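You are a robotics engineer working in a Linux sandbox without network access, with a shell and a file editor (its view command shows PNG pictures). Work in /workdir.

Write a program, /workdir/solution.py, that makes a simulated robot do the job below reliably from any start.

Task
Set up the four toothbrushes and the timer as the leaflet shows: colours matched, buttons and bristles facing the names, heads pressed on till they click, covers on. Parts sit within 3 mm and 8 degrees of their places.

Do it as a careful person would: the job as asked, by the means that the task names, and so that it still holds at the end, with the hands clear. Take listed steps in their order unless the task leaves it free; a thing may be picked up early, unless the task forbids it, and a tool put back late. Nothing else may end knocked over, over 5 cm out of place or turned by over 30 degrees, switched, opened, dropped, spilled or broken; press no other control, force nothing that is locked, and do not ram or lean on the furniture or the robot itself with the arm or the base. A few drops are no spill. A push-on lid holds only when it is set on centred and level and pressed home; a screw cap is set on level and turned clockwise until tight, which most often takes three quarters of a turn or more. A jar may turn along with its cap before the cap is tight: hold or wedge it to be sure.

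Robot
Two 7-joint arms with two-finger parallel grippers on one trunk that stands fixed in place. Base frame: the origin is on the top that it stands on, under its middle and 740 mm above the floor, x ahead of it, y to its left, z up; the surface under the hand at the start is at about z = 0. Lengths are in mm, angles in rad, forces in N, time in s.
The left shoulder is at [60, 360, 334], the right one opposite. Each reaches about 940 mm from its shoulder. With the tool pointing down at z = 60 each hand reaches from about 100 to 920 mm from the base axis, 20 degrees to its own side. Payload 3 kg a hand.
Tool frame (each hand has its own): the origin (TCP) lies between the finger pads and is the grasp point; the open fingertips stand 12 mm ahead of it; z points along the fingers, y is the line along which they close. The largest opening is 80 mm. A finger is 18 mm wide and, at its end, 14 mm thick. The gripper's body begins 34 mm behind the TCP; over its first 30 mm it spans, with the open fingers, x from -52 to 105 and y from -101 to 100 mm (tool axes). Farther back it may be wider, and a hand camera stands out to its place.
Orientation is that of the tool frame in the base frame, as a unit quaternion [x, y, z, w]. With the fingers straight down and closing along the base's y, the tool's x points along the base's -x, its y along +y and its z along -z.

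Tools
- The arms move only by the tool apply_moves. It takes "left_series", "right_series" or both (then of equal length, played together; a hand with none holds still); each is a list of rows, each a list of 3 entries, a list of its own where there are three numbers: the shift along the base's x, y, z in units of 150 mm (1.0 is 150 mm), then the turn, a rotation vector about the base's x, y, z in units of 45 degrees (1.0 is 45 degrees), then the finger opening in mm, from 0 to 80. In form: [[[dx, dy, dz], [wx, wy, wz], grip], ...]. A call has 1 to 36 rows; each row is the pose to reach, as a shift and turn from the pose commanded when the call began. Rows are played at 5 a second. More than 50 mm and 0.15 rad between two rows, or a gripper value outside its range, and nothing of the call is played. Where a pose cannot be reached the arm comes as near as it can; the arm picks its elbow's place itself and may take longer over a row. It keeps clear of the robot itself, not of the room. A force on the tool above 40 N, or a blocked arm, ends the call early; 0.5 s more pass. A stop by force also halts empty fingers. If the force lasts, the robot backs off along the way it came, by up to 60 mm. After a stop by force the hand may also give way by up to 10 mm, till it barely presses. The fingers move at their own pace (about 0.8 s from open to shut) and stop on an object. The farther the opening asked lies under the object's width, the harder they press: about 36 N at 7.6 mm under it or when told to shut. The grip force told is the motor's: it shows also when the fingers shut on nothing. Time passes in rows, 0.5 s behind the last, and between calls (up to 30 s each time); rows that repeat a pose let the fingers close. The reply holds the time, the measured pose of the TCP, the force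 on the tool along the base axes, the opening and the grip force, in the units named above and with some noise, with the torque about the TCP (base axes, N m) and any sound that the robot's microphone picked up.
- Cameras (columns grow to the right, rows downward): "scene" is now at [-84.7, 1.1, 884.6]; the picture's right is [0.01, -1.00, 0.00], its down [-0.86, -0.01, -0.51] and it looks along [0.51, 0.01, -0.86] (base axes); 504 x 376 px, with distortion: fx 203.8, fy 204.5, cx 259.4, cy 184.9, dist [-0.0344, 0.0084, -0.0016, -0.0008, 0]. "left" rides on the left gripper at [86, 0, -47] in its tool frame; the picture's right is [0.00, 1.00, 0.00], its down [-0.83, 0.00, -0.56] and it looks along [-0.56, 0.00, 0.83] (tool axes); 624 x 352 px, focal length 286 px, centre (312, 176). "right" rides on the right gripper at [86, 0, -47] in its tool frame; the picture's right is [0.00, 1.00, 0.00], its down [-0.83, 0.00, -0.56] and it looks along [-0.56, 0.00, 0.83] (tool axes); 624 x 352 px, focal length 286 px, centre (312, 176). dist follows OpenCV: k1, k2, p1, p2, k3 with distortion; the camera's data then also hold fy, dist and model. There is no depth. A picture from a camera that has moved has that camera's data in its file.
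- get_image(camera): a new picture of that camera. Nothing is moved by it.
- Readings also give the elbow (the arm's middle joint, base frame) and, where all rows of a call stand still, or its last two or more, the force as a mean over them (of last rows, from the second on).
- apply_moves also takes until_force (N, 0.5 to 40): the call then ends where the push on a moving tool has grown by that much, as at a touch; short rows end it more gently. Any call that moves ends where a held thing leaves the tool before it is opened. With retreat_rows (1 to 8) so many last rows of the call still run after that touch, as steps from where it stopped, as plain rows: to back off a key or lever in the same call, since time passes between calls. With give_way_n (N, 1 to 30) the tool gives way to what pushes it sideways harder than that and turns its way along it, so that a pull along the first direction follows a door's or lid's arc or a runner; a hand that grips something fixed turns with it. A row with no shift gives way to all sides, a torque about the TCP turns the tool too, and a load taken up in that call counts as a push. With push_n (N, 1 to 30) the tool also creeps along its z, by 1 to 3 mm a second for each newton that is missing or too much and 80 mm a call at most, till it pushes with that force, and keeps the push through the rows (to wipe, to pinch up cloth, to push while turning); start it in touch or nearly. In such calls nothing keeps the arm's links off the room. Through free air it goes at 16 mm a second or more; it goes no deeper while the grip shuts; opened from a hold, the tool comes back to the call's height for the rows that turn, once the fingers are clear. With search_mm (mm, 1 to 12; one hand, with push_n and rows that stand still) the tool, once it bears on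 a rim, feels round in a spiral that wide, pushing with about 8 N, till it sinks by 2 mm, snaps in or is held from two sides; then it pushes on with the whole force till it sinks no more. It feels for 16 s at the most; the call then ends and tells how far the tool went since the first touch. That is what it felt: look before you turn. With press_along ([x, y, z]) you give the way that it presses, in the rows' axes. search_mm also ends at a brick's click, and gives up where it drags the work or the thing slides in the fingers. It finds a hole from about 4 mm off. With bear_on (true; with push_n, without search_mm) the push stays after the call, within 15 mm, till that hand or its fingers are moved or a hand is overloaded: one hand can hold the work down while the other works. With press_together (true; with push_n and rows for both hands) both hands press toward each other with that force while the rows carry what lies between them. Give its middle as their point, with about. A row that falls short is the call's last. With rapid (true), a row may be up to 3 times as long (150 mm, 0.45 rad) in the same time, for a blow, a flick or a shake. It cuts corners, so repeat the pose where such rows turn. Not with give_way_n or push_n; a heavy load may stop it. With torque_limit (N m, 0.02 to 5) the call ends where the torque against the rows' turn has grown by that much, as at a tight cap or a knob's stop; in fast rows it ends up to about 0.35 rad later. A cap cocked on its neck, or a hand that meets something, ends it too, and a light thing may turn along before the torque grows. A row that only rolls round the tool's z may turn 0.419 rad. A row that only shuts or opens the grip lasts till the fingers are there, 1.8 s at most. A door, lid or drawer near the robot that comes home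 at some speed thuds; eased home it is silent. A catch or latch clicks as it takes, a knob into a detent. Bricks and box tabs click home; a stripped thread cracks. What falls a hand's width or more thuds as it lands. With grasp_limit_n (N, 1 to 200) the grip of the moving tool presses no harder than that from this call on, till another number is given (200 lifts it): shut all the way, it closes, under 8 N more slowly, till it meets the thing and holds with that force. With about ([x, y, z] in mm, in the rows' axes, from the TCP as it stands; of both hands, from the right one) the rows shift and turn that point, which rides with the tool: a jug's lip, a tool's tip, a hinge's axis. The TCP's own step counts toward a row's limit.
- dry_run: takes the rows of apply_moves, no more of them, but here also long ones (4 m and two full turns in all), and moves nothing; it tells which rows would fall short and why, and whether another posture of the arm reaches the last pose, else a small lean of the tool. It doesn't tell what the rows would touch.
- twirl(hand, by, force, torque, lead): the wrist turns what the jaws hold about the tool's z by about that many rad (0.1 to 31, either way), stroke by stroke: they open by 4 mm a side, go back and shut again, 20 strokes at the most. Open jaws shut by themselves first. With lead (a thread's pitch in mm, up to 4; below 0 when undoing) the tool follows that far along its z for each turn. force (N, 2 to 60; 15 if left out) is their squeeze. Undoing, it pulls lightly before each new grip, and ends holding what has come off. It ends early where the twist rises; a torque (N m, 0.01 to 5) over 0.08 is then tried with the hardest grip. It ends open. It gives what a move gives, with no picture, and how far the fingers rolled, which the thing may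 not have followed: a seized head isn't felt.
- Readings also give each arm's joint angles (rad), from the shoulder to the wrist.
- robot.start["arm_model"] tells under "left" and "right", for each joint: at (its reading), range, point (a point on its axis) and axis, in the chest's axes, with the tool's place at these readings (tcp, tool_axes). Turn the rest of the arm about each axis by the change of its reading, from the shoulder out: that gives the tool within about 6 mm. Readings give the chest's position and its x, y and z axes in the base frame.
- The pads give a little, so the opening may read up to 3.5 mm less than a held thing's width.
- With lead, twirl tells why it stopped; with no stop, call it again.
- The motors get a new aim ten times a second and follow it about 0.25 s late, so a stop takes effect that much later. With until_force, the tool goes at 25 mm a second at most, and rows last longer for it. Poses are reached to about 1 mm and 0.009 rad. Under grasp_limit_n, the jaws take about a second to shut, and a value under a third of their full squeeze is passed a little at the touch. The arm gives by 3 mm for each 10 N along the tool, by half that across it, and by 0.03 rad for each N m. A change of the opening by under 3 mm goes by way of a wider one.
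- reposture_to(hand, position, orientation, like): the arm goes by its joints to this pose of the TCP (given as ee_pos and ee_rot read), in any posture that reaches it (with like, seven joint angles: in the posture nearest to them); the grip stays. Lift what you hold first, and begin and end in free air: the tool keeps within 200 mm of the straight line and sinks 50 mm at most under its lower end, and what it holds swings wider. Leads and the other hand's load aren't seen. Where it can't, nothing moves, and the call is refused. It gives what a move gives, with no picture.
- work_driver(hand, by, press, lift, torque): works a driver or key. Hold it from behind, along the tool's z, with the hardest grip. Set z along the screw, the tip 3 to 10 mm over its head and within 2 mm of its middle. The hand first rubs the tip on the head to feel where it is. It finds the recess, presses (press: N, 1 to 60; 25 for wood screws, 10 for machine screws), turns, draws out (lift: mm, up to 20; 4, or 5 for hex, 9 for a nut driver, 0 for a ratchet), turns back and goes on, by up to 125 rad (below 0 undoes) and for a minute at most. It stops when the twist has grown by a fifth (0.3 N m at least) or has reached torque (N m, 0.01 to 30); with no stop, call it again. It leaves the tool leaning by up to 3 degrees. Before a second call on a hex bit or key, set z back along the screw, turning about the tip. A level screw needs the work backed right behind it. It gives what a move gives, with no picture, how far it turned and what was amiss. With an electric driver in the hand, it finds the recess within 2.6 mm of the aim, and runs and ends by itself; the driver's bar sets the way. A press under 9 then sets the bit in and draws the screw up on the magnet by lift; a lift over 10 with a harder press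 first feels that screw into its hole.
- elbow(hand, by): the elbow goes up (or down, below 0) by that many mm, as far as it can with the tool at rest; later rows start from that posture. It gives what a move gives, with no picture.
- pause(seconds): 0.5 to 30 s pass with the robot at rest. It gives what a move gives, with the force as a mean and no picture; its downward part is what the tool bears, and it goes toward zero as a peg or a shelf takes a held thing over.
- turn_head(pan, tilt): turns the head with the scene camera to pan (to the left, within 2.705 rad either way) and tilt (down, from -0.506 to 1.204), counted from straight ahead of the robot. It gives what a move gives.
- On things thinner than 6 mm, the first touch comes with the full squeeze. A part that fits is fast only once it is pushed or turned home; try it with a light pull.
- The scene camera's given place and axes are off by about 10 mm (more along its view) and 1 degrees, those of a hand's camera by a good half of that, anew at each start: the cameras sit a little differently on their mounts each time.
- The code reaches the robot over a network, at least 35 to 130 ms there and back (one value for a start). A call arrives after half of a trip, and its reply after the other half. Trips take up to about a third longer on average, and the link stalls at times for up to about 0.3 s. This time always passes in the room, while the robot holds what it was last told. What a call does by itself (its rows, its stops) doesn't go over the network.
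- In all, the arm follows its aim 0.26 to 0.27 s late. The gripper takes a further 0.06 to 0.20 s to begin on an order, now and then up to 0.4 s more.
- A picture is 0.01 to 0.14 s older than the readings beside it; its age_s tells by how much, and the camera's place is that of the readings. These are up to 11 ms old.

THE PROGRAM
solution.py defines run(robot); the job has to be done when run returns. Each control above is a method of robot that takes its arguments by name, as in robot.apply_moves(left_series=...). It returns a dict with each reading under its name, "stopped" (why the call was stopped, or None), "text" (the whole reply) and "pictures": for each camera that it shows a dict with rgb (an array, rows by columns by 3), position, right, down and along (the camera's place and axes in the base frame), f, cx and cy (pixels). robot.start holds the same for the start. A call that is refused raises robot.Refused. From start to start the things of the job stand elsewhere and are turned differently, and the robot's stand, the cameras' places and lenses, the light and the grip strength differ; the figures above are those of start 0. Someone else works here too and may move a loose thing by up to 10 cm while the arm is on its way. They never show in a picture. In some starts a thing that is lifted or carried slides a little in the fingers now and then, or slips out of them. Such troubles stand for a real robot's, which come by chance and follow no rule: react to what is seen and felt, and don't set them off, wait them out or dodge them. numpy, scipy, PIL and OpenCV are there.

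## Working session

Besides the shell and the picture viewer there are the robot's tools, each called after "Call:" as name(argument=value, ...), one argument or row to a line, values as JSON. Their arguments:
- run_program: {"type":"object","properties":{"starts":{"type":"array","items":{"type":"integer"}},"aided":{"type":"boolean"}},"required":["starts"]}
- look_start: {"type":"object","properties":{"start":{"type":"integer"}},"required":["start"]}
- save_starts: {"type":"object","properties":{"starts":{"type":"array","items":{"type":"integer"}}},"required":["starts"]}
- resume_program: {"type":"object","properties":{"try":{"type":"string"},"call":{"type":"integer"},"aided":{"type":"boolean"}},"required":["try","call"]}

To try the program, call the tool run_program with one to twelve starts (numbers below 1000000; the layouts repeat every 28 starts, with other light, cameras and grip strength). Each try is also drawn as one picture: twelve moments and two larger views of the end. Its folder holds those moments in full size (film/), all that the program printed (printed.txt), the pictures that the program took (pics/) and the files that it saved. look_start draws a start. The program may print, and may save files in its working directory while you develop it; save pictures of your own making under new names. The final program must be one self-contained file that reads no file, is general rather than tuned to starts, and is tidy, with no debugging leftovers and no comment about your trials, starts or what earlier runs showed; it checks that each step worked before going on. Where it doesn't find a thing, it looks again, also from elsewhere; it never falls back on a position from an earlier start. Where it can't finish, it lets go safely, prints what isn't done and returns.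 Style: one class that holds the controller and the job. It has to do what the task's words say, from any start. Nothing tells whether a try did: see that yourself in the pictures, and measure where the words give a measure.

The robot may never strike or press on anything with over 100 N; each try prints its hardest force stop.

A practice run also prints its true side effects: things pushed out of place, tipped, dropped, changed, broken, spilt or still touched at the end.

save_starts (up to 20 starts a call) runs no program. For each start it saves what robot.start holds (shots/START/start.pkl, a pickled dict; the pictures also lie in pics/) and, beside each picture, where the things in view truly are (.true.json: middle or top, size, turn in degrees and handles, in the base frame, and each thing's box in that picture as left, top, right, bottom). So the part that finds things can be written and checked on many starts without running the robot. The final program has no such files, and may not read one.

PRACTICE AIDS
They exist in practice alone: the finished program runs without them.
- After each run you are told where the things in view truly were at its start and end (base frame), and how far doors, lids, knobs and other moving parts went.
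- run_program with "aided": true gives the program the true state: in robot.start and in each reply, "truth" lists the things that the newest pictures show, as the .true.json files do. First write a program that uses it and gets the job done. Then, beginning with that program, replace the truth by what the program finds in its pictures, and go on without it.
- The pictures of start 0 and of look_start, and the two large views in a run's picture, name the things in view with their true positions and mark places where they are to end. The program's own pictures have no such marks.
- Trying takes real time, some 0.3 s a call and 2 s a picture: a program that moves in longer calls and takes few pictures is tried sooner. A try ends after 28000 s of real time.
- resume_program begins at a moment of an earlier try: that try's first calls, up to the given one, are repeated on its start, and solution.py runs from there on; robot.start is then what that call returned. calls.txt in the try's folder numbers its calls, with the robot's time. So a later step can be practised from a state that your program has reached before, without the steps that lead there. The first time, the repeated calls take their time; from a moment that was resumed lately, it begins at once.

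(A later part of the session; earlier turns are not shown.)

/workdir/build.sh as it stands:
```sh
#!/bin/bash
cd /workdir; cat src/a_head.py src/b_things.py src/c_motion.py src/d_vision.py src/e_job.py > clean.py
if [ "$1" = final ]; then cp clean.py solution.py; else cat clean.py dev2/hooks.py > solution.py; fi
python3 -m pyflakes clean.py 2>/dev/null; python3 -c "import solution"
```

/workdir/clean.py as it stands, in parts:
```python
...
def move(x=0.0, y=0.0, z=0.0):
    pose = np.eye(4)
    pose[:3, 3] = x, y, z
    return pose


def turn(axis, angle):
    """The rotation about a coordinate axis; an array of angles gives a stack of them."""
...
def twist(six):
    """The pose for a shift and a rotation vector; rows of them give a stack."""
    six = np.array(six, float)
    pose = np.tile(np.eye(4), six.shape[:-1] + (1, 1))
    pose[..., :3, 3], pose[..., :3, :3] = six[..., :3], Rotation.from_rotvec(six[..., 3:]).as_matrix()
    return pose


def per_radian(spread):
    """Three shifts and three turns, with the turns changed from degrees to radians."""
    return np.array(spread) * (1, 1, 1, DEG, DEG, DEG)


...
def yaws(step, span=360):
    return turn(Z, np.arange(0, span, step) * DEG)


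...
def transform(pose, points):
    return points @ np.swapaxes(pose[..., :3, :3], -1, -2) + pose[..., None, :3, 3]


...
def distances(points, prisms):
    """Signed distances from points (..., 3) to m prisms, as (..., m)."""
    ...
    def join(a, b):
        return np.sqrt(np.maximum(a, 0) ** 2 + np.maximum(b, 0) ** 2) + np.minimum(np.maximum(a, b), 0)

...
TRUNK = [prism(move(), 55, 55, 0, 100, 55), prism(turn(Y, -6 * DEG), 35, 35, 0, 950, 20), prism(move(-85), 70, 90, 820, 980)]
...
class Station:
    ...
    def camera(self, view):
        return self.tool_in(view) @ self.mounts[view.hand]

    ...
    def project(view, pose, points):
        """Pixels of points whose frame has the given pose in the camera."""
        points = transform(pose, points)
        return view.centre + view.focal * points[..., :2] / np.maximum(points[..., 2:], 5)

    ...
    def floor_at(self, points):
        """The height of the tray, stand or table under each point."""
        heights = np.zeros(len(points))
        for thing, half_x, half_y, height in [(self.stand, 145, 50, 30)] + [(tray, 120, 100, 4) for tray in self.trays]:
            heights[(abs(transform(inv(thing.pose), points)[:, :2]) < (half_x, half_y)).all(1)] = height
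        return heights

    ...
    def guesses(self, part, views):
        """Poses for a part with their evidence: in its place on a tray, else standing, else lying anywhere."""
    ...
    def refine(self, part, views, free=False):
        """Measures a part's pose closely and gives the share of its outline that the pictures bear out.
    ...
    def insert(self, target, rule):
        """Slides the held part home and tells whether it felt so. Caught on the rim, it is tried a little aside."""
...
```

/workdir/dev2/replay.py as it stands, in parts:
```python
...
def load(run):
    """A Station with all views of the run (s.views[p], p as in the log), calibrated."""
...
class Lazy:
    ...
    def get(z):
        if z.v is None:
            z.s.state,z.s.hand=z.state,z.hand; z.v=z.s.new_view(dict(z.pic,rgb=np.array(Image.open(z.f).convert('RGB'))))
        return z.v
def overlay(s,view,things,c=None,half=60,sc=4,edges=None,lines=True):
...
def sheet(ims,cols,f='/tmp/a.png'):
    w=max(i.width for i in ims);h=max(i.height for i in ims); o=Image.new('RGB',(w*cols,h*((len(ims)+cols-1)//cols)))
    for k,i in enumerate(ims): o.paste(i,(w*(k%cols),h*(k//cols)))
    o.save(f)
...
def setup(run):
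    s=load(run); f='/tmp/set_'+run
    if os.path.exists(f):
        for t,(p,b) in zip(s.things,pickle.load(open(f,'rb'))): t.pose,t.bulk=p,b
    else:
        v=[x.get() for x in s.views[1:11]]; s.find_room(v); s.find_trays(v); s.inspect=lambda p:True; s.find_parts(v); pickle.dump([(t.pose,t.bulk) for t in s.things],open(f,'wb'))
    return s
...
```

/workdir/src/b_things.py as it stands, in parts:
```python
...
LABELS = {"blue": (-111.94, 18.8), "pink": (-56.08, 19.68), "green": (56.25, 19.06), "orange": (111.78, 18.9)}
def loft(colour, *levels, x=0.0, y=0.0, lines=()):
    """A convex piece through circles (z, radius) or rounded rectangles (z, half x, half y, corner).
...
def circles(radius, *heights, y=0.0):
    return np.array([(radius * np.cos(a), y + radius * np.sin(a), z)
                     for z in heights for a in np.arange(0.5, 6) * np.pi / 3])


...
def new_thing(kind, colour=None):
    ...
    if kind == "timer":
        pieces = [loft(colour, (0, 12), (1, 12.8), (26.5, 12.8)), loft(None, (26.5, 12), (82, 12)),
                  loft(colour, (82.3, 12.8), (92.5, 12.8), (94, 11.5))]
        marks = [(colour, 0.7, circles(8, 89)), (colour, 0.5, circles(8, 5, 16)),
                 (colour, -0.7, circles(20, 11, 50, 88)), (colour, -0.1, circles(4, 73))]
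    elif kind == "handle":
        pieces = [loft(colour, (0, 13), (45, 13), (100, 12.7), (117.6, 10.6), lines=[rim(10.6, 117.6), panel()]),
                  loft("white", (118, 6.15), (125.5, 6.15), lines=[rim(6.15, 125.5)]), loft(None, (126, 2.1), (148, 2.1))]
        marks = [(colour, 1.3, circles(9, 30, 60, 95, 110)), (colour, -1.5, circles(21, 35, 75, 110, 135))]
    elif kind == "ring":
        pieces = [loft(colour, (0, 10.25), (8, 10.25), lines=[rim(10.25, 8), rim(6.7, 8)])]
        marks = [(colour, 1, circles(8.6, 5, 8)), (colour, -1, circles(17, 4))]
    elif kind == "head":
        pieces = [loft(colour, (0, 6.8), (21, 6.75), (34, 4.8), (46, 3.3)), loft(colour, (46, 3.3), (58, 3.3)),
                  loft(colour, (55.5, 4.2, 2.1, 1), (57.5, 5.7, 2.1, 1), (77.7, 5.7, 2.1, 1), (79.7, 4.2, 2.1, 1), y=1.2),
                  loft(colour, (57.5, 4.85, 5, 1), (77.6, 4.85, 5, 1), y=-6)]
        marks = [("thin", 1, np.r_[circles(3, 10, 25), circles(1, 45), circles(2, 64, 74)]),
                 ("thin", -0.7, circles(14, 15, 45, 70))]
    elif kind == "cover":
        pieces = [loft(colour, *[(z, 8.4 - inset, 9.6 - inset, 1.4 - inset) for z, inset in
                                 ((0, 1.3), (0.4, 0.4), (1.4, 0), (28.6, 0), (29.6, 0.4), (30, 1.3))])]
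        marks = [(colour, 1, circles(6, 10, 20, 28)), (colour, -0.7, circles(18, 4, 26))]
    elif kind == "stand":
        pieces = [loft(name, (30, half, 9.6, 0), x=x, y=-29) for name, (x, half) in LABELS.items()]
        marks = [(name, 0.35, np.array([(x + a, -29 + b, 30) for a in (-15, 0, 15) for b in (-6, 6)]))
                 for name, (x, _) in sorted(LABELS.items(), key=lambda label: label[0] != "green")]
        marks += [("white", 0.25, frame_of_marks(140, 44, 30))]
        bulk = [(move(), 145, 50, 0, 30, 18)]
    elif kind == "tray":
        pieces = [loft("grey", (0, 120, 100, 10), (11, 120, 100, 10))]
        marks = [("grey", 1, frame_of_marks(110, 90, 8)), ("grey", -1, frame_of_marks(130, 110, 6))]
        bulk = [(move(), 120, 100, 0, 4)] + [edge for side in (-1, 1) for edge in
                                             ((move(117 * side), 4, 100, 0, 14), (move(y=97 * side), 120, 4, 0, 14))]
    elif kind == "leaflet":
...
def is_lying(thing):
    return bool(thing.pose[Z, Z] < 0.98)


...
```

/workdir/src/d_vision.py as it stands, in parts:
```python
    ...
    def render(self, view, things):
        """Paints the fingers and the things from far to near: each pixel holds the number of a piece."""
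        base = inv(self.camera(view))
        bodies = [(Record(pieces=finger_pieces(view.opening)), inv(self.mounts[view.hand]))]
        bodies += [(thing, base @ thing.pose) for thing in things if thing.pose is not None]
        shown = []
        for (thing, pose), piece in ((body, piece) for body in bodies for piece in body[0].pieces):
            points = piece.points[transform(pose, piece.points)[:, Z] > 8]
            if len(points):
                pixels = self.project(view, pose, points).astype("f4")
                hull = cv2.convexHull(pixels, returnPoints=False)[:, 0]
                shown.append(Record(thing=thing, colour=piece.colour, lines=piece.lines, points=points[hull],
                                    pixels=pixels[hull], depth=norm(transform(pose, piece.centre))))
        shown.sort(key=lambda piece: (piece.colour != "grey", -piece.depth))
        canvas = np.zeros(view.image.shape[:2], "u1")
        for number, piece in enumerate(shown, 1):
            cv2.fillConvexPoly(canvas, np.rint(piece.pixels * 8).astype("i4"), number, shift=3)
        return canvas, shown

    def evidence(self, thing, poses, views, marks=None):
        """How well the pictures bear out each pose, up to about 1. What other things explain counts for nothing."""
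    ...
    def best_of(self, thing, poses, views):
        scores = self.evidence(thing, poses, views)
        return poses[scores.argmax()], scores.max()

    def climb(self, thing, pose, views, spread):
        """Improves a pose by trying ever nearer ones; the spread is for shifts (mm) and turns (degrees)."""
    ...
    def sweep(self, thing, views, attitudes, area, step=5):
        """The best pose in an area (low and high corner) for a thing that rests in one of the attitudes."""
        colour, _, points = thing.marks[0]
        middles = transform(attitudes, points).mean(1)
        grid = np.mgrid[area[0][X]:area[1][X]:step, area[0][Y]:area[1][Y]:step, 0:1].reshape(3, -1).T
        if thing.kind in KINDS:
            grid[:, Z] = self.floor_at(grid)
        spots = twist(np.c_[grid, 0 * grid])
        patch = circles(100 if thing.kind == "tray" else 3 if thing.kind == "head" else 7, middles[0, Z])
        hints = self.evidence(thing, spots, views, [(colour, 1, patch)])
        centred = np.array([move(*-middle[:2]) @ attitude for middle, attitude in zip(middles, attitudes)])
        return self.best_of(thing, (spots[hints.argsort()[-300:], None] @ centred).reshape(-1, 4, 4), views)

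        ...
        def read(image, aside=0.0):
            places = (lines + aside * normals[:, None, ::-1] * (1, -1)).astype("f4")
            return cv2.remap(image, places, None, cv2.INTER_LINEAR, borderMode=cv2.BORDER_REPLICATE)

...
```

```bash
cd /workdir; cat > lt <<'E'
#!/usr/bin/env python3
import sys,re,glob
for run in sorted(sum([glob.glob('/workdir/runs/'+a) for a in sys.argv[1:]],[])):
    print('==',run.split('/')[-1]); row=''; on=0
    for l in open(run+'/log.txt'):
        l=re.sub(r'-?0\.0\b','0',l.strip().replace('np.float64','')); w=l.split(); t=''
        if not w: continue
        if w[0]=='STEP':
            if row: print(row)
            row=w[1]; on=0
        if w[0]=='DROP': on=1
        if w[0]=='!!': t='!!'+' '.join(w[-3:])
        elif not on: continue
        elif w[0]=='find': t='F:%s%s'%(w[1][:2],w[2][0])
        elif w[2:3]==['refine']:
            m=re.search(r'\[(.*?)\].*?(TRUE d\[(.*?)\] yaw \S+( tilt \d+)?|$)',l); d=max(abs(float(x)) for x in m[3].split()) if m[3] else 0
            t='%s:r%s'%(w[1],w[6][1:])+('(%.0f)'%d if d>1.5 else '')+(m[4] or '').replace(' tilt ','t')
        elif w[0]=='plan': t='P'+re.sub(r"[(')]|,|\[.*\]",'',' '.join(w[1:-2])).replace('left','L').replace('right','R').replace(' ','').replace('None','')[:11]
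        elif w[0]=='insert': t='OK'
        elif 'stopped' in w[2:3] and 'as much' not in l and 'None' not in w[3]: t='STOP'+w[0]
        if t and len(row)<420: row+=' '+t
    print(row)
E
chmod +x lt; ./lt '024*'
```

```text
== 024_start2018
cover p31:r.66 F:coT OK
head p44:r.33(300) F:heT OK
handle p57:r.63t90 F:haF p57:r.26(298) p57:r.37(179) F:heF p60:r.71t90 p63:r.34(179) PR26.5 p64:r.71t90 p65:r.70t90 p70:r.60 OK
cover p83:r.28(5)t90 p83:r.63t90 F:coF p86:r.67t90 !!cannot be reached
head p99:r.21(80) p99:r.62t91 F:heF p102:r.63t91 PL24.2 p103:r.70t91 p104:r.66t91 p109:r.74t91 PL20.8 p110:r.79t91 p111:r.69t91 p116:r.69t91 PL20.9 p117:r.72t91 p118:r.67t91 p123:r.67t91 PL23.1 p124:r.82t91 p125:r.72t91 p130:r.73t91 PL23.1 p131:r.79t91 p132:r.73t91 p137:r.72t91
handle p150:r.58 F:haT OK
cover p163:r.45 F:heT p163:r.61 F:coT OK
== 024_start2021
cover p34:r.43 F:heT p34:r.64 F:coT OK
head
handle p49:r.68 F:haT p49:r.43(112) F:heT p49:r.41 F:heT p49:r.16(558) p49:r.54(275) F:heF p52:r.43(279) OK
cover p65:r.44 F:heT p65:r.61 F:coT OK
head p78:r.44 F:heT p78:r.40 F:heT OK
handle p91:r.78 F:haT OK
cover p104:r.42 F:heT p104:r.41(5)t90 p104:r.60t90 F:coF p107:r.68t90 !!cannot be reached
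== 024_start2024
cover p31:r.68 F:coT OK
head p44:r.20(208) p44:r.43(200) F:heF p47:r.41(196) !!cannot be reached
handle p60:r.06(55)t72 p60:r.56(27)t72 F:haF p63:r.41(29)t72 PL32.7 p64:r.39(26)t72 p65:r.29(25)t72 STOP#323 p70:r.06(68)t90 p73:r.05(62)t90 !!it was put p83:r.60(27)t90 F:haF p86:r.43(27)t90 PL23.4 p87:r.46(28)t90 p88:r.37(28)t90 STOP#421 p93:r.04(61)t90 p96:r.10(61)t90 !!it was put p106:r.15(61)t90 p106:r.60(30)t90 F:haF p106:r.66 F:coT p109:r.52(29)t90 PR20.1 p110:r.46(30)t90 p111:r.43(30)t90 STOP#518 p116:r.23(50)t108
cover p152:r.67 F:coT OK
head p165:r.63(204) F:heT OK
handle p178:r.17(61)t90 p178:r.43(26)t90 F:haF p181:r.45(29)t90 PL18.1 p182:r.46(28)t90 p183:r.42(29)t90 STOP#858 p188:r.09(79)t84 p191:r.04(79)t84 !!it was put p201:r.10(60)t84 p201:r.52(31)t84 F:haF p204:r.43(38)t84 PR37.2 p205:r.46(32)t84 p206:r.38(33)t84 STOP#957 p211:r.15(61)t90 p214:r.04(61)t90 !!it was put p224:r.67t90 F:haF p227:r.58t90 PR21.5 p228:r.75t90 p229:r.72t90 p234:r.10(61)t90 p237:r.09(61)t90 !!it was put
cover p266:r.68t90 F:haF p266:r.65 F:coT p269:r.56t90 OK
== 024_start2027
cover
head p32:r.30(305) F:heT OK
handle p45:r.13(61)t90 p45:r.34(76)t90 F:haF p45:r.43 F:heT p45:r.22(414) p45:r.44(382) F:heF p48:r.21(75)t90 p51:r.13(376) !!advance not found p61:r.31(85)t90 F:haF p61:r.40(56) F:heT p61:r.33(361) F:heT p64:r.21(76)t90 !!advance not found p74:r.15(61)t90 p74:r.22(84)t90 F:haF p74:r.06(381) p74:r.52(180) F:heF p77:r.17(81)t90 p80:r.40(181) !!advance not found p90:r.17(99)t90 p90:r.36(73)t90 F:haF p90:r.42 F:heT p90:r.24(300)
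cover p122:r.11(611)t90 F:haF p122:r.64 F:coT OK
head p135:r.14(61)t90 p135:r.28(85)t90 F:haF p135:r.12(165) p135:r.47(210) F:heF p138:r.19(74)t90 p141:r.48(208) PL18.5 p142:r.32(209) p143:r.14(209) !!it was seen p153:r.27(83)t90 F:haF p153:r.43 F:heT p153:r.29(308) F:heT p153:r.27(290) p153:r.49(153) F:heF p156:r.18(78)t90 p159:r.41(152) OK
handle p172:r.10(61)t90 p172:r.77(2)t90 F:haF p172:r.30(82)t90 F:haF p172:r.25(308) p172:r.21(312) F:heF p175:r.59(2)t90 p178:r.33(78)t90 p181:r.20(308) PR20.6 p182:r.33(78)t90 p183:r.37(80)t90 !!on the handle p193:r.35(344) p193:r.47(28)t90 F:haF p193:r.41 F:heT p193:r.17(125) p193:r.31(142) F:heF p196:r.55(29)t90 p199:r.28(143) PL25.8 p200:r.44(28)t90 p201:r.41(28)t90 !!above its place PL20.4 STOP#892 p212:r.13(72)t90
cover p254:r.64 F:coT OK
```

```bash
cd /workdir; grep -n "p63 refine\|p181 refine\|TRUTH" runs/024_start2024/log.txt | cut -c1-220 | head -8; grep -n "p48 refine\|p196 refine" runs/024_start2027/log.txt | cut -c1-200; python3 dev2/replay.py 024_start2024 0.7 3 61 62 63 179 180 181; cp /tmp/a.png /tmp/b.png;  python3 dev2/replay.py 024_start2027 0.7 3 46 47 48 194 195 196; python3 -c "
from PIL import Image
a,b=Image.open('/tmp/b.png'),Image.open('/tmp/a.png'); o=Image.new('RGB',(a.width,a.height*2)); o.paste(a,(0,0)); o.paste(b,(0,a.height)); o.save('/tmp/a.png')"
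```

```text
42:  TRUTH [] belief [350.0 -90.1 0.0 0.0 0.0 -29.7]
52:  TRUTH [] belief [139.7 -35.2 24.2 -12.9 89.7 71.4]
61:  #288 p63 refine handle:blue T sup 0.41 [281.3 121.3 44.6 -133.8 -18.3 -98.3] moved 7.8 TRUE d[ 29.4  10.  -11. ] yaw -165.0 tilt 72
62:  TRUTH [('handle', [319.0, 134.0, 34.0], -165.0, 72)] belief [281.3 121.3 44.6 -133.8 -18.3 -98.3]
78:  TRUTH [('handle', [414.0, 67.0, 13.0], -29.0, 90)] belief [393.6 28.8 9.6 -80.0 -74.1 -107.2]
97:  TRUTH [('handle', [428.0, -43.0, 13.0], 165.0, 90)] belief [417.7 -85.2 9.6 -79.1 -56.9 -78.8]
115:  TRUTH [('handle', [364.0, 10.0, 24.0], 60.0, 108)] belief [319.1 63.6 44.9 65.7 86.0 -17.4]
125:  TRUTH [('handle', [532.0, -479.0, 13.0], 0.0, 90), ('h head', [366.0, 19.0, 7.0], -156.0, 91)] belief [533.1 -404.6 13.0 73.6 62.5 -63.3]
58:  #211 p48 refine handle:blue T sup 0.21 [524.1 205.3 11.6 53.7 -83.2 76.1] moved 9.3 TRUE d[-10.8 -75.1  -0.5] yaw -8.0 tilt 90
168:  #813 p196 refine handle:orange T sup 0.55 [480.3 403.1 11.6 -6.3 110.5 -107.2] moved 4.7 TRUE d[ 11.5 -28.7   0.1] yaw 22.0 tilt 90
```

View /tmp/a.png

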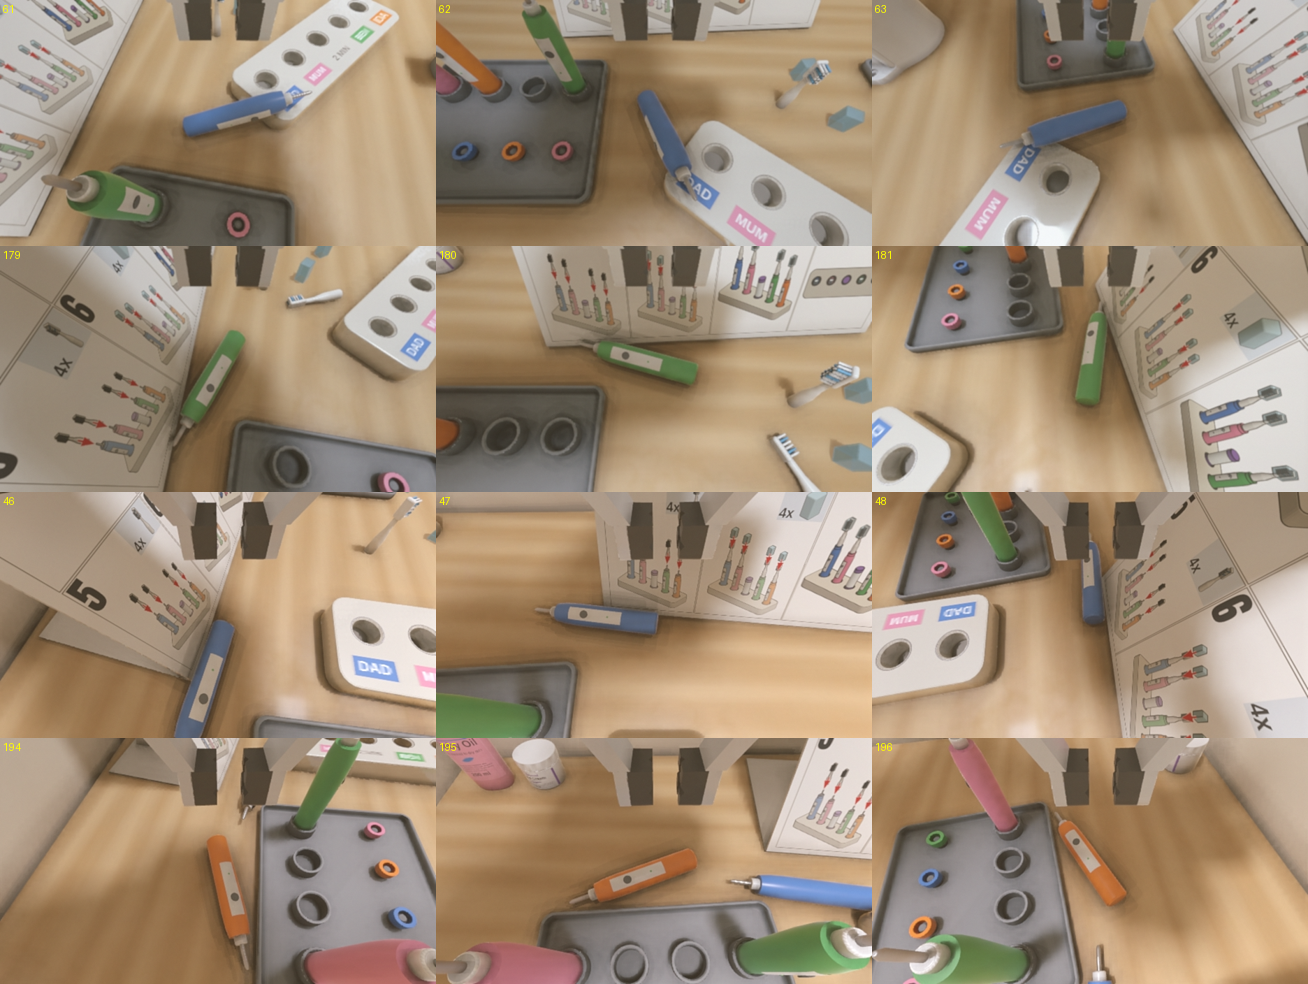

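```bash
cd /workdir; grep -h "p86 refine cover\|TRUTH.*cover" runs/024_start2018/log.txt | cut -c1-200 | head -2;  grep -h "p107 refine cover" runs/024_start2021/log.txt | cut -c1-200; cat > /tmp/o.py <<'E'
import sys; sys.path.insert(0,'/workdir/dev2')
from replay import *
ims=[]
for run,ps in (('024_start2018',(84,85,86)),('024_start2021',(105,106,107)),('023_start1029',(174,175,176))):
    s=load(run); c=[t for t in s.parts if t.kind=='cover'][0]
    line=[l for l in s.log if ' p%d refine cover'%ps[-1] in l][-1]
    c.pose=twist(per_radian(np.array(line.split('[')[1].split(']')[0].split(),float))); s.things=[c]
    for p in ps:
        v=s.views[p].get(); im=overlay(s,v,[c],half=28,sc=5,lines=False); ims.append(im)
sheet(ims,3)
E
python3 /tmp/o.py
```

```text
  #409 p86 refine cover:aqua T sup 0.67 [296.1 -221.2 9.4 78.7 52.6 54.8] moved 32.5 TRUE d[ 0.1  0.4 -0.5] yaw 69.0 tilt 90
  TRUTH [(' cover', [310.0, -227.0, 10.0], 69.0, 90), ('h head', [156.0, -192.0, 7.0], -141.0, 91)] belief [296.1 -221.2 9.4 78.7 52.6 54.8]
  #500 p107 refine cover:aqua T sup 0.68 [420.6 22.0 9.0 -84.0 -3.0 2.7] moved 5.2 TRUE d[-0.4 -0.1  0.6] yaw -177.0 tilt 90
```

View /tmp/a.png

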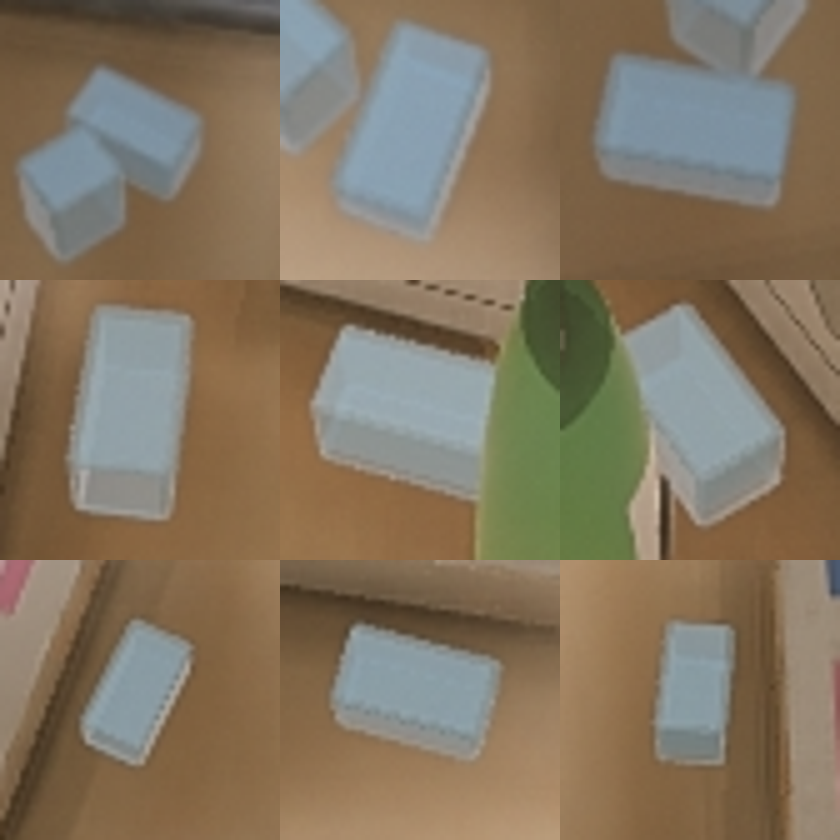

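```bash
cd /workdir; for r in 2018 2021 2024 2027; do grep -h "refine head\|DROP head" runs/024_start$r/log.txt | grep -v "p18 " | awk '{ if ($1=="DROP") print; else printf "%s %s %s %s %s %s; ", $2,$7,$8,$9,$10,$11 }' | cut -c1-700; echo; done; grep -h TRUTH runs/024*/log.txt | grep -o "('h head[^)]*)" | sort | uniq -c
```

```text
p32 0.41 [356.8 -356.8 4.0 -0.0; p33 0.45 [356.8 -357.1 4.0 -0.0; DROP head:white way [ 228.7 -180.7  227. ]
p44 0.33 [654.4 -479.6 0.0 0.0; p57 0.26 [651.5 -548.9 0.0 0.0; p57 0.37 [82.0 -41.7 29.4 -81.0; p63 0.34 [101.1 33.4 26.2 -25.2; p87 0.37 [356.9 -412.8 4.0 0.0; p88 0.45 [357.0 -413.0 4.0 -0.0; DROP head:white way [ 230.5 -179.3  207.6]
p99 0.21 [276.7 -220.8 0.0 0.0; p99 0.62 [186.3 -165.4 7.5 42.7; p102 0.63 [186.1 -165.3 8.2 29.6; p103 0.70 [186.7 -164.9 8.2 29.6; p104 0.66 [186.6 -165.1 8.2 29.6; p109 0.74 [349.6 20.8 7.0 -70.0; p110 0.79 [349.4 21.2 7.0 -70.2; p111 0.69 [349.4 21.1 7.0 -70.2; p116 0.69 [412.5 57.7 7.0 100.7; p117 0.72 [411.8 57.8 7.0 100.9; p118 0.67 [412.0 57.9 7.0 100.9; p123 0.67 [529.9 309.6 7.0 68.8; p124 0.82 [529.7 309.6 7.0 68.8; p125 0.72 [529.8 309.6 7.0 68.8; p130 0.73 [352.0 88.1 7.0 100.5; p131 0.79 [352.2 88.0 7.0 100.5; p132 0.73 [352.1 88.1 7.0 100.5; p137 0.72 [529.1 309.5 7.0 68.6; p163 0.45 [356.7 -301.1 4.0 -0.0; 

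p34 0.43 [311.0 -311.8 4.0 -0.0; p35 0.47 [310.6 -367.8 4.0 -0.0; p36 0.43 [311.3 -367.8 4.0 -0.0; p49 0.43 [311.1 -367.6 4.0 0.0; p49 0.41 [310.7 -255.5 4.0 -0.0; p49 0.16 [384.8 356.1 4.0 -0.0; p49 0.54 [355.6 102.1 25.1 95.2; p52 0.43 [359.6 106.2 24.5 -68.1; p65 0.44 [310.9 -311.8 4.0 -0.0; p66 0.49 [310.6 -199.7 4.0 0.0; p67 0.46 [310.5 -199.9 4.0 0.0; DROP head:white way [350.6 -59.6 208.8]
p78 0.44 [310.8 -255.8 4.0 -0.0; p78 0.40 [310.9 -311.8 4.0 0.0; p104 0.42 [310.6 -255.8 4.0 -0.0; 

p32 0.44 [357.2 -313.0 4.0 -0.0; p33 0.44 [356.9 -313.3 4.0 -0.0; DROP head:white way [380.6 -27.7 233.5]
p44 0.20 [146.3 -119.8 30.0 0.0; p44 0.43 [141.5 -32.3 24.9 -58.6; p47 0.41 [139.7 -35.2 24.2 -12.9; p129 0.53 [356.9 -257.0 4.0 -0.0; p153 0.53 [356.8 -369.1 4.0 0.0; p154 0.55 [356.7 -369.1 4.0 -0.0; DROP head:white way [439.7   0.3 201.8]
p165 0.63 [439.4 0.7 0.0 0.0; 

p20 0.45 [357.0 -201.2 4.0 -0.0; p21 0.46 [357.0 -201.1 4.0 -0.0; DROP head:white way [320.4 -30.2 244.9]
p32 0.30 [64.4 274.0 0.0 0.0; p45 0.43 [356.7 -256.9 4.0 -0.0; p45 0.22 [414.2 383.1 4.0 0.0; p45 0.44 [776.5 -434.1 9.3 -53.2; p51 0.13 [693.1 -415.3 7.9 11.2; p61 0.40 [356.9 -313.0 4.0 -0.0; p61 0.33 [714.0 -381.2 0.0 0.0; p74 0.06 [738.1 -270.9 0.0 -0.0; p74 0.52 [574.5 -221.0 6.7 126.7; p80 0.40 [495.7 -214.1 4.6 -118.4; p90 0.42 [356.7 -256.9 4.0 -0.0; p90 0.24 [653.1 -376.9 0.0 0.0; p90 0.37 [117.5 172.4 26.6 43.5; p96 0.36 [117.3 170.9 32.8 -1.4; p123 0.43 [356.6 -313.2 4.0 -0.0; p124 0.45 [356.7 -313.2 4.0 -0.0; DROP head:white way [320.6 -90.3 225.6]
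p135 0.12 [194.2 134.2 30.0 -0.0; p135 0.47 [198.4 176.5 30.5 63.3; p141 0.48 [123.9 177.8 26.5 43.0; p142 0.32 [123.6 178.8 26.5 42.7; p143 0.14 [123.3 178.8 26.5 42.7; p153 0.43 [356.8 -256.8 4.0 -0.0; p153 0.29 [67.1 274.9 0.0 0.0; p153 0.27 [645.2 -445.2 0.0 0.0; p153 0.49 [183.2 124.1 30.5 -95.5; p159 0.41 [177.9 121.9 27.1 47.1; p172 0.25 [73.9 274.8 0.0 0.0; p172 0.21 [404.8 242.3 9.4 -56.4; p181 0.20 [67.0 276.8 0.0 0.0; p193 0.41 [356.8 -257.0 4.0 -0.0; p193 0.17 [199.4 92.2 30.0 -0.0; p193 0.31 [177.3 130.3 26.6 82.4; p199 0.28 [177.5 125.8 28.7 61.9; 

      2 ('h head', [156.0, -192.0, 7.0], -141.0, 91)
      4 ('h head', [276.0, -212.0, 7.0], -65.0, 91)
      1 ('h head', [298.0, -86.0, 7.0], -141.0, 91)
      1 ('h head', [348.0, -114.0, 7.0], -137.0, 91)
      1 ('h head', [348.0, 61.0, 7.0], 90.0, 91)
      1 ('h head', [366.0, 19.0, 7.0], -156.0, 91)
      1 ('h head', [382.0, 61.0, 7.0], -45.0, 91)
      1 ('h head', [442.0, 31.0, 7.0], -44.0, 91)
      2 ('h head', [531.0, 269.0, 7.0], -90.0, 91)
      1 ('h head', [532.0, 269.0, 7.0], -89.0, 91)
```

```bash
cd /workdir; python3 - <<'E'
p='src/b_things.py'; s=open(p).read()
s=s.replace('''        pieces = [loft(name, (30, half, 9.6, 0), x=x, y=-29) for name, (x, half) in LABELS.items()]
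''','''        pieces = [loft(name, (30, half, 9.6, 0), x=x, y=-29) for name, (x, half) in LABELS.items()]
        pieces += [loft(None, (0, 148, 53, 18), (30, 148, 53, 18))]
''')
s=s.replace('''circles(9, 30, 60, 95, 110))''','''circles(9, 28, 35, 70, 104, 111))''')
open(p,'w').write(s)
p='src/d_vision.py'; s=open(p).read()
s=s.replace('''                shown.append(Record(thing=thing, colour=piece.colour, lines=piece.lines, points=points[hull],
                                    pixels=pixels[hull], depth=norm(transform(pose, piece.centre))))
        shown.sort(key=lambda piece: (piece.colour != "grey", -piece.depth))
''','''                depth = norm(transform(pose, piece.centre)) + 1000 * (piece.size[X] > 100)
                shown.append(Record(thing=thing, colour=piece.colour, lines=piece.lines, points=points[hull],
                                    pixels=pixels[hull], depth=depth))
        shown.sort(key=lambda piece: -piece.depth)
''')
s=s.replace('''Paints the fingers and the things from far to near: each pixel holds the number of a piece.''','''Paints the wide things, then the rest from far to near: each pixel holds the number of a piece.''')
s=s.replace('''            grid[:, Z] = self.floor_at(grid)
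''','''            grid = grid[distances(grid, np.array(TRUNK)).min(1) > 25]
            grid[:, Z] = self.floor_at(grid)
''')
open(p,'w').write(s)
E
./build.sh; cat > dev2/lie.py <<'E'
from replay import *
cases=[('024_start2018',44,(156,-192),'head',(356.8,-356.8)),('024_start2021',78,(348,-114),'head',(310.6,-199.7)),('024_start2024',44,(366,19),'head',(357,-313)),('024_start2027',32,(298,-86),'head',(357,-201))]
for run,p,true,kind,home in cases[int(sys.argv[1])::2]:
    s=setup(run); part=min([t for t in s.parts if t.kind==kind],key=lambda t:norm(t.pose[:2,3]-home)); part.pose=None
    v=[x.get() for x in s.views[p-9:p+1]]
    print(run,true,'others',['%.2f'%s.evidence(t,[t.pose],v)[0] for t in s.parts if t.kind==kind and t is not part])
    for pose,score in s.guesses(part,v):
        part.pose=pose; sup=s.refine(part,v,is_lying(part)); print('   ',(part.pose@move(z=44))[:3,3].round(),is_lying(part),'ev %.2f sup %.2f'%(score,sup)); part.pose=None
    A=move(*true,7)@yaws(6)@turn(X,np.pi/2)@move(z=-44); pose,sc=s.best_of(part,A,v); part.pose,sc=s.climb(part,pose,v,(3,3,3,4,4,4)); print('    true ev %.2f sup %.2f'%(sc,s.refine(part,v,True)))
E
cd dev2; python3 lie.py 0 > /tmp/1 2>&1 & python3 lie.py 1 > /tmp/2 2>&1; wait; cat /tmp/1 /tmp/2
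```

```text
024_start2018 (156, -192) others ['0.58', '0.63', '0.48']
    [ 357. -413.   48.] False ev 0.03 sup 0.44
    [ 654. -480.   44.] False ev 0.50 sup 0.33
    [459. 251.  10.] True ev 0.49 sup 0.35
    true ev 0.02 sup 0.02
024_start2024 (366, 19) others ['0.49', '0.54', '0.36']
    [ 357. -257.   48.] False ev 0.04 sup 0.50
    [409. 377.  48.] False ev 0.42 sup 0.22
    [395. 391.  11.] True ev 0.43 sup 0.19
    true ev 0.06 sup 0.09
024_start2021 (348, -114) others ['0.34', '0.42', '0.29']
    [ 306. -196.   48.] False ev 0.13 sup 0.10
    [459. 152.  44.] False ev 0.39 sup 0.29
    [457. 171.   9.] True ev 0.52 sup 0.27
    true ev 0.12 sup 0.08
024_start2027 (298, -86) others ['0.34', '0.40', '0.59']
    [ 361. -197.   48.] False ev 0.07 sup 0.10
    [ 651. -447.   44.] False ev 0.41 sup 0.39
    [ 736. -444.    4.] True ev 0.49 sup 0.33
    true ev 0.05 sup 0.03
```

```bash
cd /workdir; cat > /tmp/o.py <<'E'
import sys; sys.path.insert(0,'/workdir/dev2')
from replay import *
ims=[]
for run,p,c in [('024_start2018',44,(156,-192)),('024_start2021',78,(348,-114)),('024_start2024',44,(366,19)),('024_start2027',32,(298,-86))]:
    s=load(run)
    print(run,{(tuple(x['centre']),x.get('yaw'),x.get('tilt')) for v in s.views[p-9:p+1] for x in v.truth or [] if x['name'].endswith('head') and x['centre'][2]<40})
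    n=0
    for z in s.views[p-9:p+1]:
        v=z.get(); q=s.project(v,inv(s.camera(v)),np.array([[*c,7.]]))[0]
        if 30<q[0]<600 and 30<q[1]<320 and n<5: n+=1; ims.append(overlay(s,v,[],c=q,half=50,sc=2.5,lines=False))
    ims+=[Image.new('RGB',(9,9))]*(5-n)
sheet(ims,5)
E
python3 /tmp/o.py
```

```text
024_start2018 set()
024_start2021 set()
024_start2024 set()
024_start2027 set()
```

View /tmp/a.png

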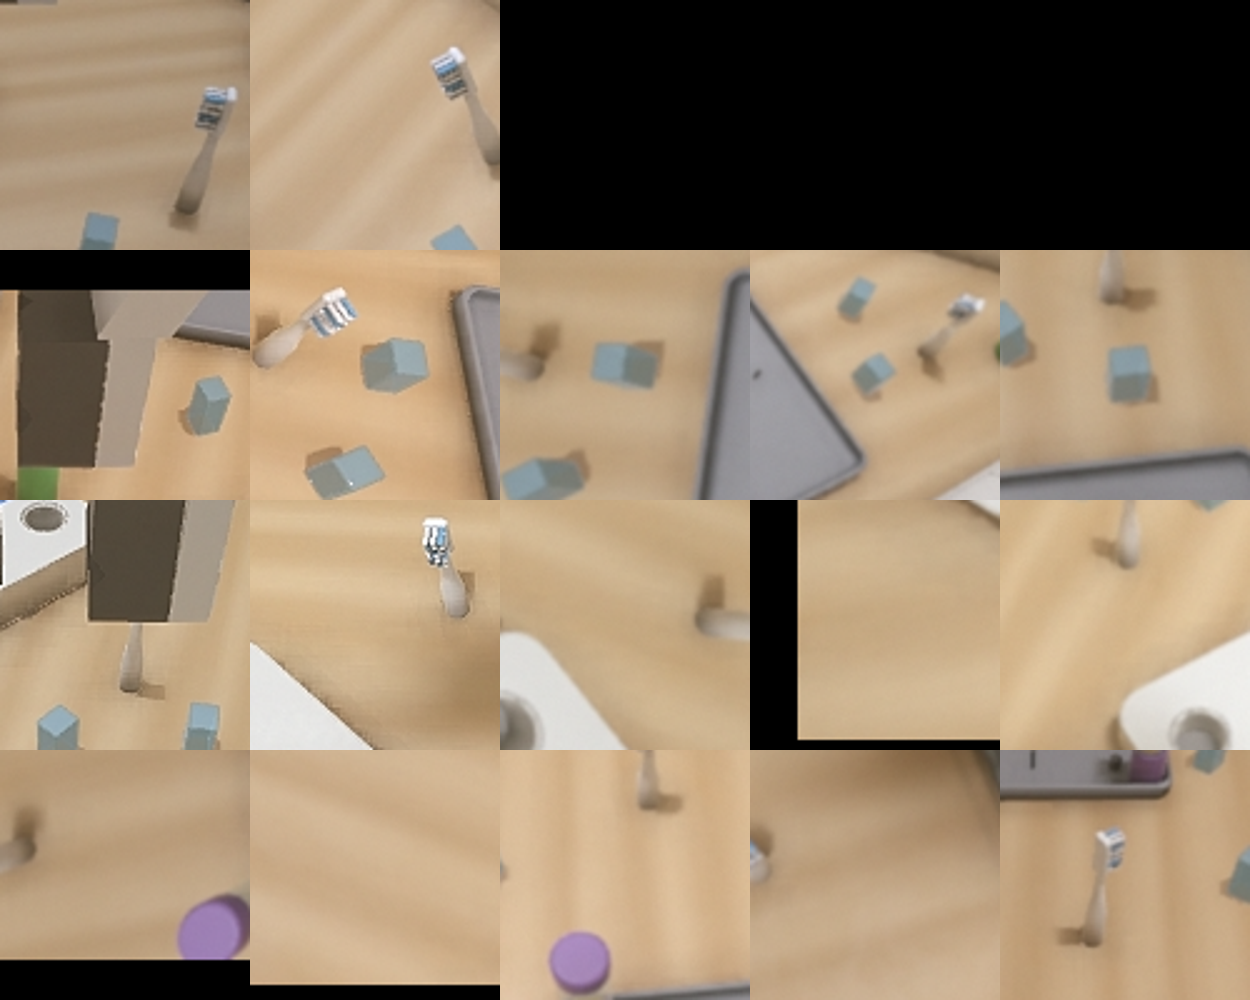

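```bash
cd /workdir; cat > dev2/lie.py <<'E'
from replay import *
cases=[('024_start2018',44,(228,-181,0),(356.8,-356.8)),('024_start2021',78,(350,-60,0),(310.6,-199.7)),('024_start2024',44,(380,-28,0),(357,-313)),('024_start2027',32,(320,-30,0),(357,-201)),('024_start2018',99,(186,-165,1),(356.8,-356.8)),('024_start2024',165,(439,0,0),(357,-313))]
B=np.r_[circles(3,62,68,74)]
for run,p,true,home in cases[int(sys.argv[1])::2]:
    s=setup(run); part=min([t for t in s.parts if t.kind=='head'],key=lambda t:norm(t.pose[:2,3]-home)); part.pose=None
    v=[x.get() for x in s.views[p-9:p+1]]
    def show(n,t,pose): print('  ',n,pose[:3,3].round(),*['%s %.2f'%(k,s.evidence(t,[pose],v,[(c,1,m)])[0]) for k,c,m in (('stem','thin',np.r_[circles(3, 10, 25), circles(1, 45)]),('pad','thin',B),('blue','blue',B),('aqua','aqua',B),('around','thin',circles(14,15,45,70)),('around blue','blue',circles(16,55,70,85)))],'ev %.2f'%s.evidence(t,[pose],v)[0])
    print(run,p)
    for t in [t for t in s.parts if t.kind=='head' and t is not part][:2]: show('tray',t,t.pose)
    for pose,score in list(s.guesses(part,v))[1:]: show('guess',part,pose)
    A=np.array([move(true[0]+a,true[1]+b) for a in range(-30,31,2) for b in range(-30,31,2)])
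    if true[2]: A=(A[::7,None]@move(z=7)@yaws(10)@turn(X,np.pi/2)).reshape(-1,4,4)
    pose,sc=s.best_of(part,A,v); part.pose=pose; sup=s.refine(part,v,bool(true[2])); show('TRUE %.2f'%sup,part,part.pose); del s,v
E
cd dev2; python3 lie.py 0 > /tmp/1 2>&1 & python3 lie.py 1 > /tmp/2 2>&1; wait; cat /tmp/1 /tmp/2
```

```text
024_start2018 44
   tray [ 357. -413.    4.] stem 0.68 pad 0.63 blue 0.04 aqua 0.04 around 0.13 around blue 0.02 ev 0.58
   tray [ 357. -469.    4.] stem 0.73 pad 0.86 blue 0.00 aqua 0.00 around 0.21 around blue 0.00 ev 0.63
   guess [ 649. -474.    0.] stem 0.67 pad 0.50 blue 0.01 aqua 0.03 around 0.23 around blue 0.01 ev 0.48
   guess [451. 204.   4.] stem 0.61 pad 0.64 blue 0.02 aqua 0.01 around 0.22 around blue 0.00 ev 0.47
   TRUE 0.60 [ 229. -180.   -0.] stem 0.27 pad 0.40 blue 0.05 aqua 0.06 around 0.06 around blue 0.01 ev 0.29
024_start2024 44
   tray [ 357. -201.    4.] stem 0.61 pad 0.62 blue 0.03 aqua 0.06 around 0.22 around blue 0.01 ev 0.49
   tray [ 357. -369.    4.] stem 0.60 pad 0.75 blue 0.02 aqua 0.03 around 0.20 around blue 0.01 ev 0.54
   guess [406. 381.   4.] stem 0.65 pad 0.48 blue 0.00 aqua 0.01 around 0.34 around blue 0.00 ev 0.40
   guess [401. 439.   7.] stem 0.62 pad 0.00 blue 0.00 aqua 0.00 around 0.18 around blue 0.01 ev 0.42
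   TRUE 0.64 [381. -28.   0.] stem 0.41 pad 0.47 blue 0.06 aqua 0.13 around 0.12 around blue 0.00 ev 0.35
024_start2018 99
   tray [ 357. -413.    4.] stem 0.01 pad 0.03 blue 0.01 aqua 0.02 around 0.02 around blue 0.01 ev -0.00
   tray [ 357. -469.    4.] stem 0.79 pad 0.84 blue 0.02 aqua 0.02 around 0.32 around blue 0.00 ev 0.59
   guess [ 274. -212.    0.] stem 0.67 pad 0.29 blue 0.01 aqua 0.02 around 0.15 around blue 0.01 ev 0.42
   guess [ 121. -218.   12.] stem 0.77 pad 0.78 blue 0.01 aqua 0.02 around 0.11 around blue 0.00 ev 0.70
   TRUE 0.65 [ 186. -166.    8.] stem 0.77 pad 0.67 blue 0.07 aqua 0.04 around 0.20 around blue 0.01 ev 0.61
024_start2021 78
   tray [ 311. -368.    4.] stem 0.37 pad 0.58 blue 0.04 aqua 0.03 around 0.18 around blue 0.02 ev 0.34
   tray [ 310. -256.    4.] stem 0.44 pad 0.63 blue 0.05 aqua 0.07 around 0.14 around blue 0.02 ev 0.42
   guess [470. 151.   0.] stem 0.46 pad 0.00 blue 0.00 aqua 0.00 around 0.02 around blue 0.00 ev 0.38
   guess [434. 211.   7.] stem 0.65 pad 0.03 blue 0.00 aqua 0.00 around 0.05 around blue 0.00 ev 0.52
   TRUE 0.57 [350. -60.   0.] stem 0.35 pad 0.53 blue 0.07 aqua 0.06 around 0.15 around blue 0.01 ev 0.33
024_start2027 32
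   tray [ 357. -257.    4.] stem 0.38 pad 0.51 blue 0.03 aqua 0.06 around 0.14 around blue 0.01 ev 0.34
   tray [ 357. -313.    4.] stem 0.45 pad 0.58 blue 0.03 aqua 0.04 around 0.16 around blue 0.01 ev 0.40
   guess [ 643. -446.    0.] stem 0.58 pad 0.30 blue 0.00 aqua 0.12 around 0.15 around blue 0.00 ev 0.41
   guess [ 742. -402.   11.] stem 0.67 pad 0.62 blue 0.01 aqua 0.07 around 0.26 around blue 0.00 ev 0.48
   TRUE 0.53 [320. -30.   0.] stem 0.30 pad 0.44 blue 0.05 aqua 0.05 around 0.10 around blue 0.01 ev 0.31
024_start2024 165
   tray [ 357. -201.    4.] stem 0.67 pad 0.52 blue 0.04 aqua 0.08 around 0.28 around blue 0.00 ev 0.43
   tray [ 357. -369.    4.] stem 0.07 pad 0.04 blue 0.01 aqua 0.01 around 0.06 around blue 0.01 ev 0.01
   guess [437.   1.   0.] stem 0.77 pad 0.78 blue 0.03 aqua 0.02 around 0.15 around blue 0.02 ev 0.67
   guess [409.  38.   8.] stem 0.77 pad 0.82 blue 0.01 aqua 0.02 around 0.18 around blue 0.00 ev 0.67
   TRUE 0.63 [439.   1.   0.] stem 0.69 pad 0.76 blue 0.06 aqua 0.04 around 0.22 around blue 0.01 ev 0.55
```

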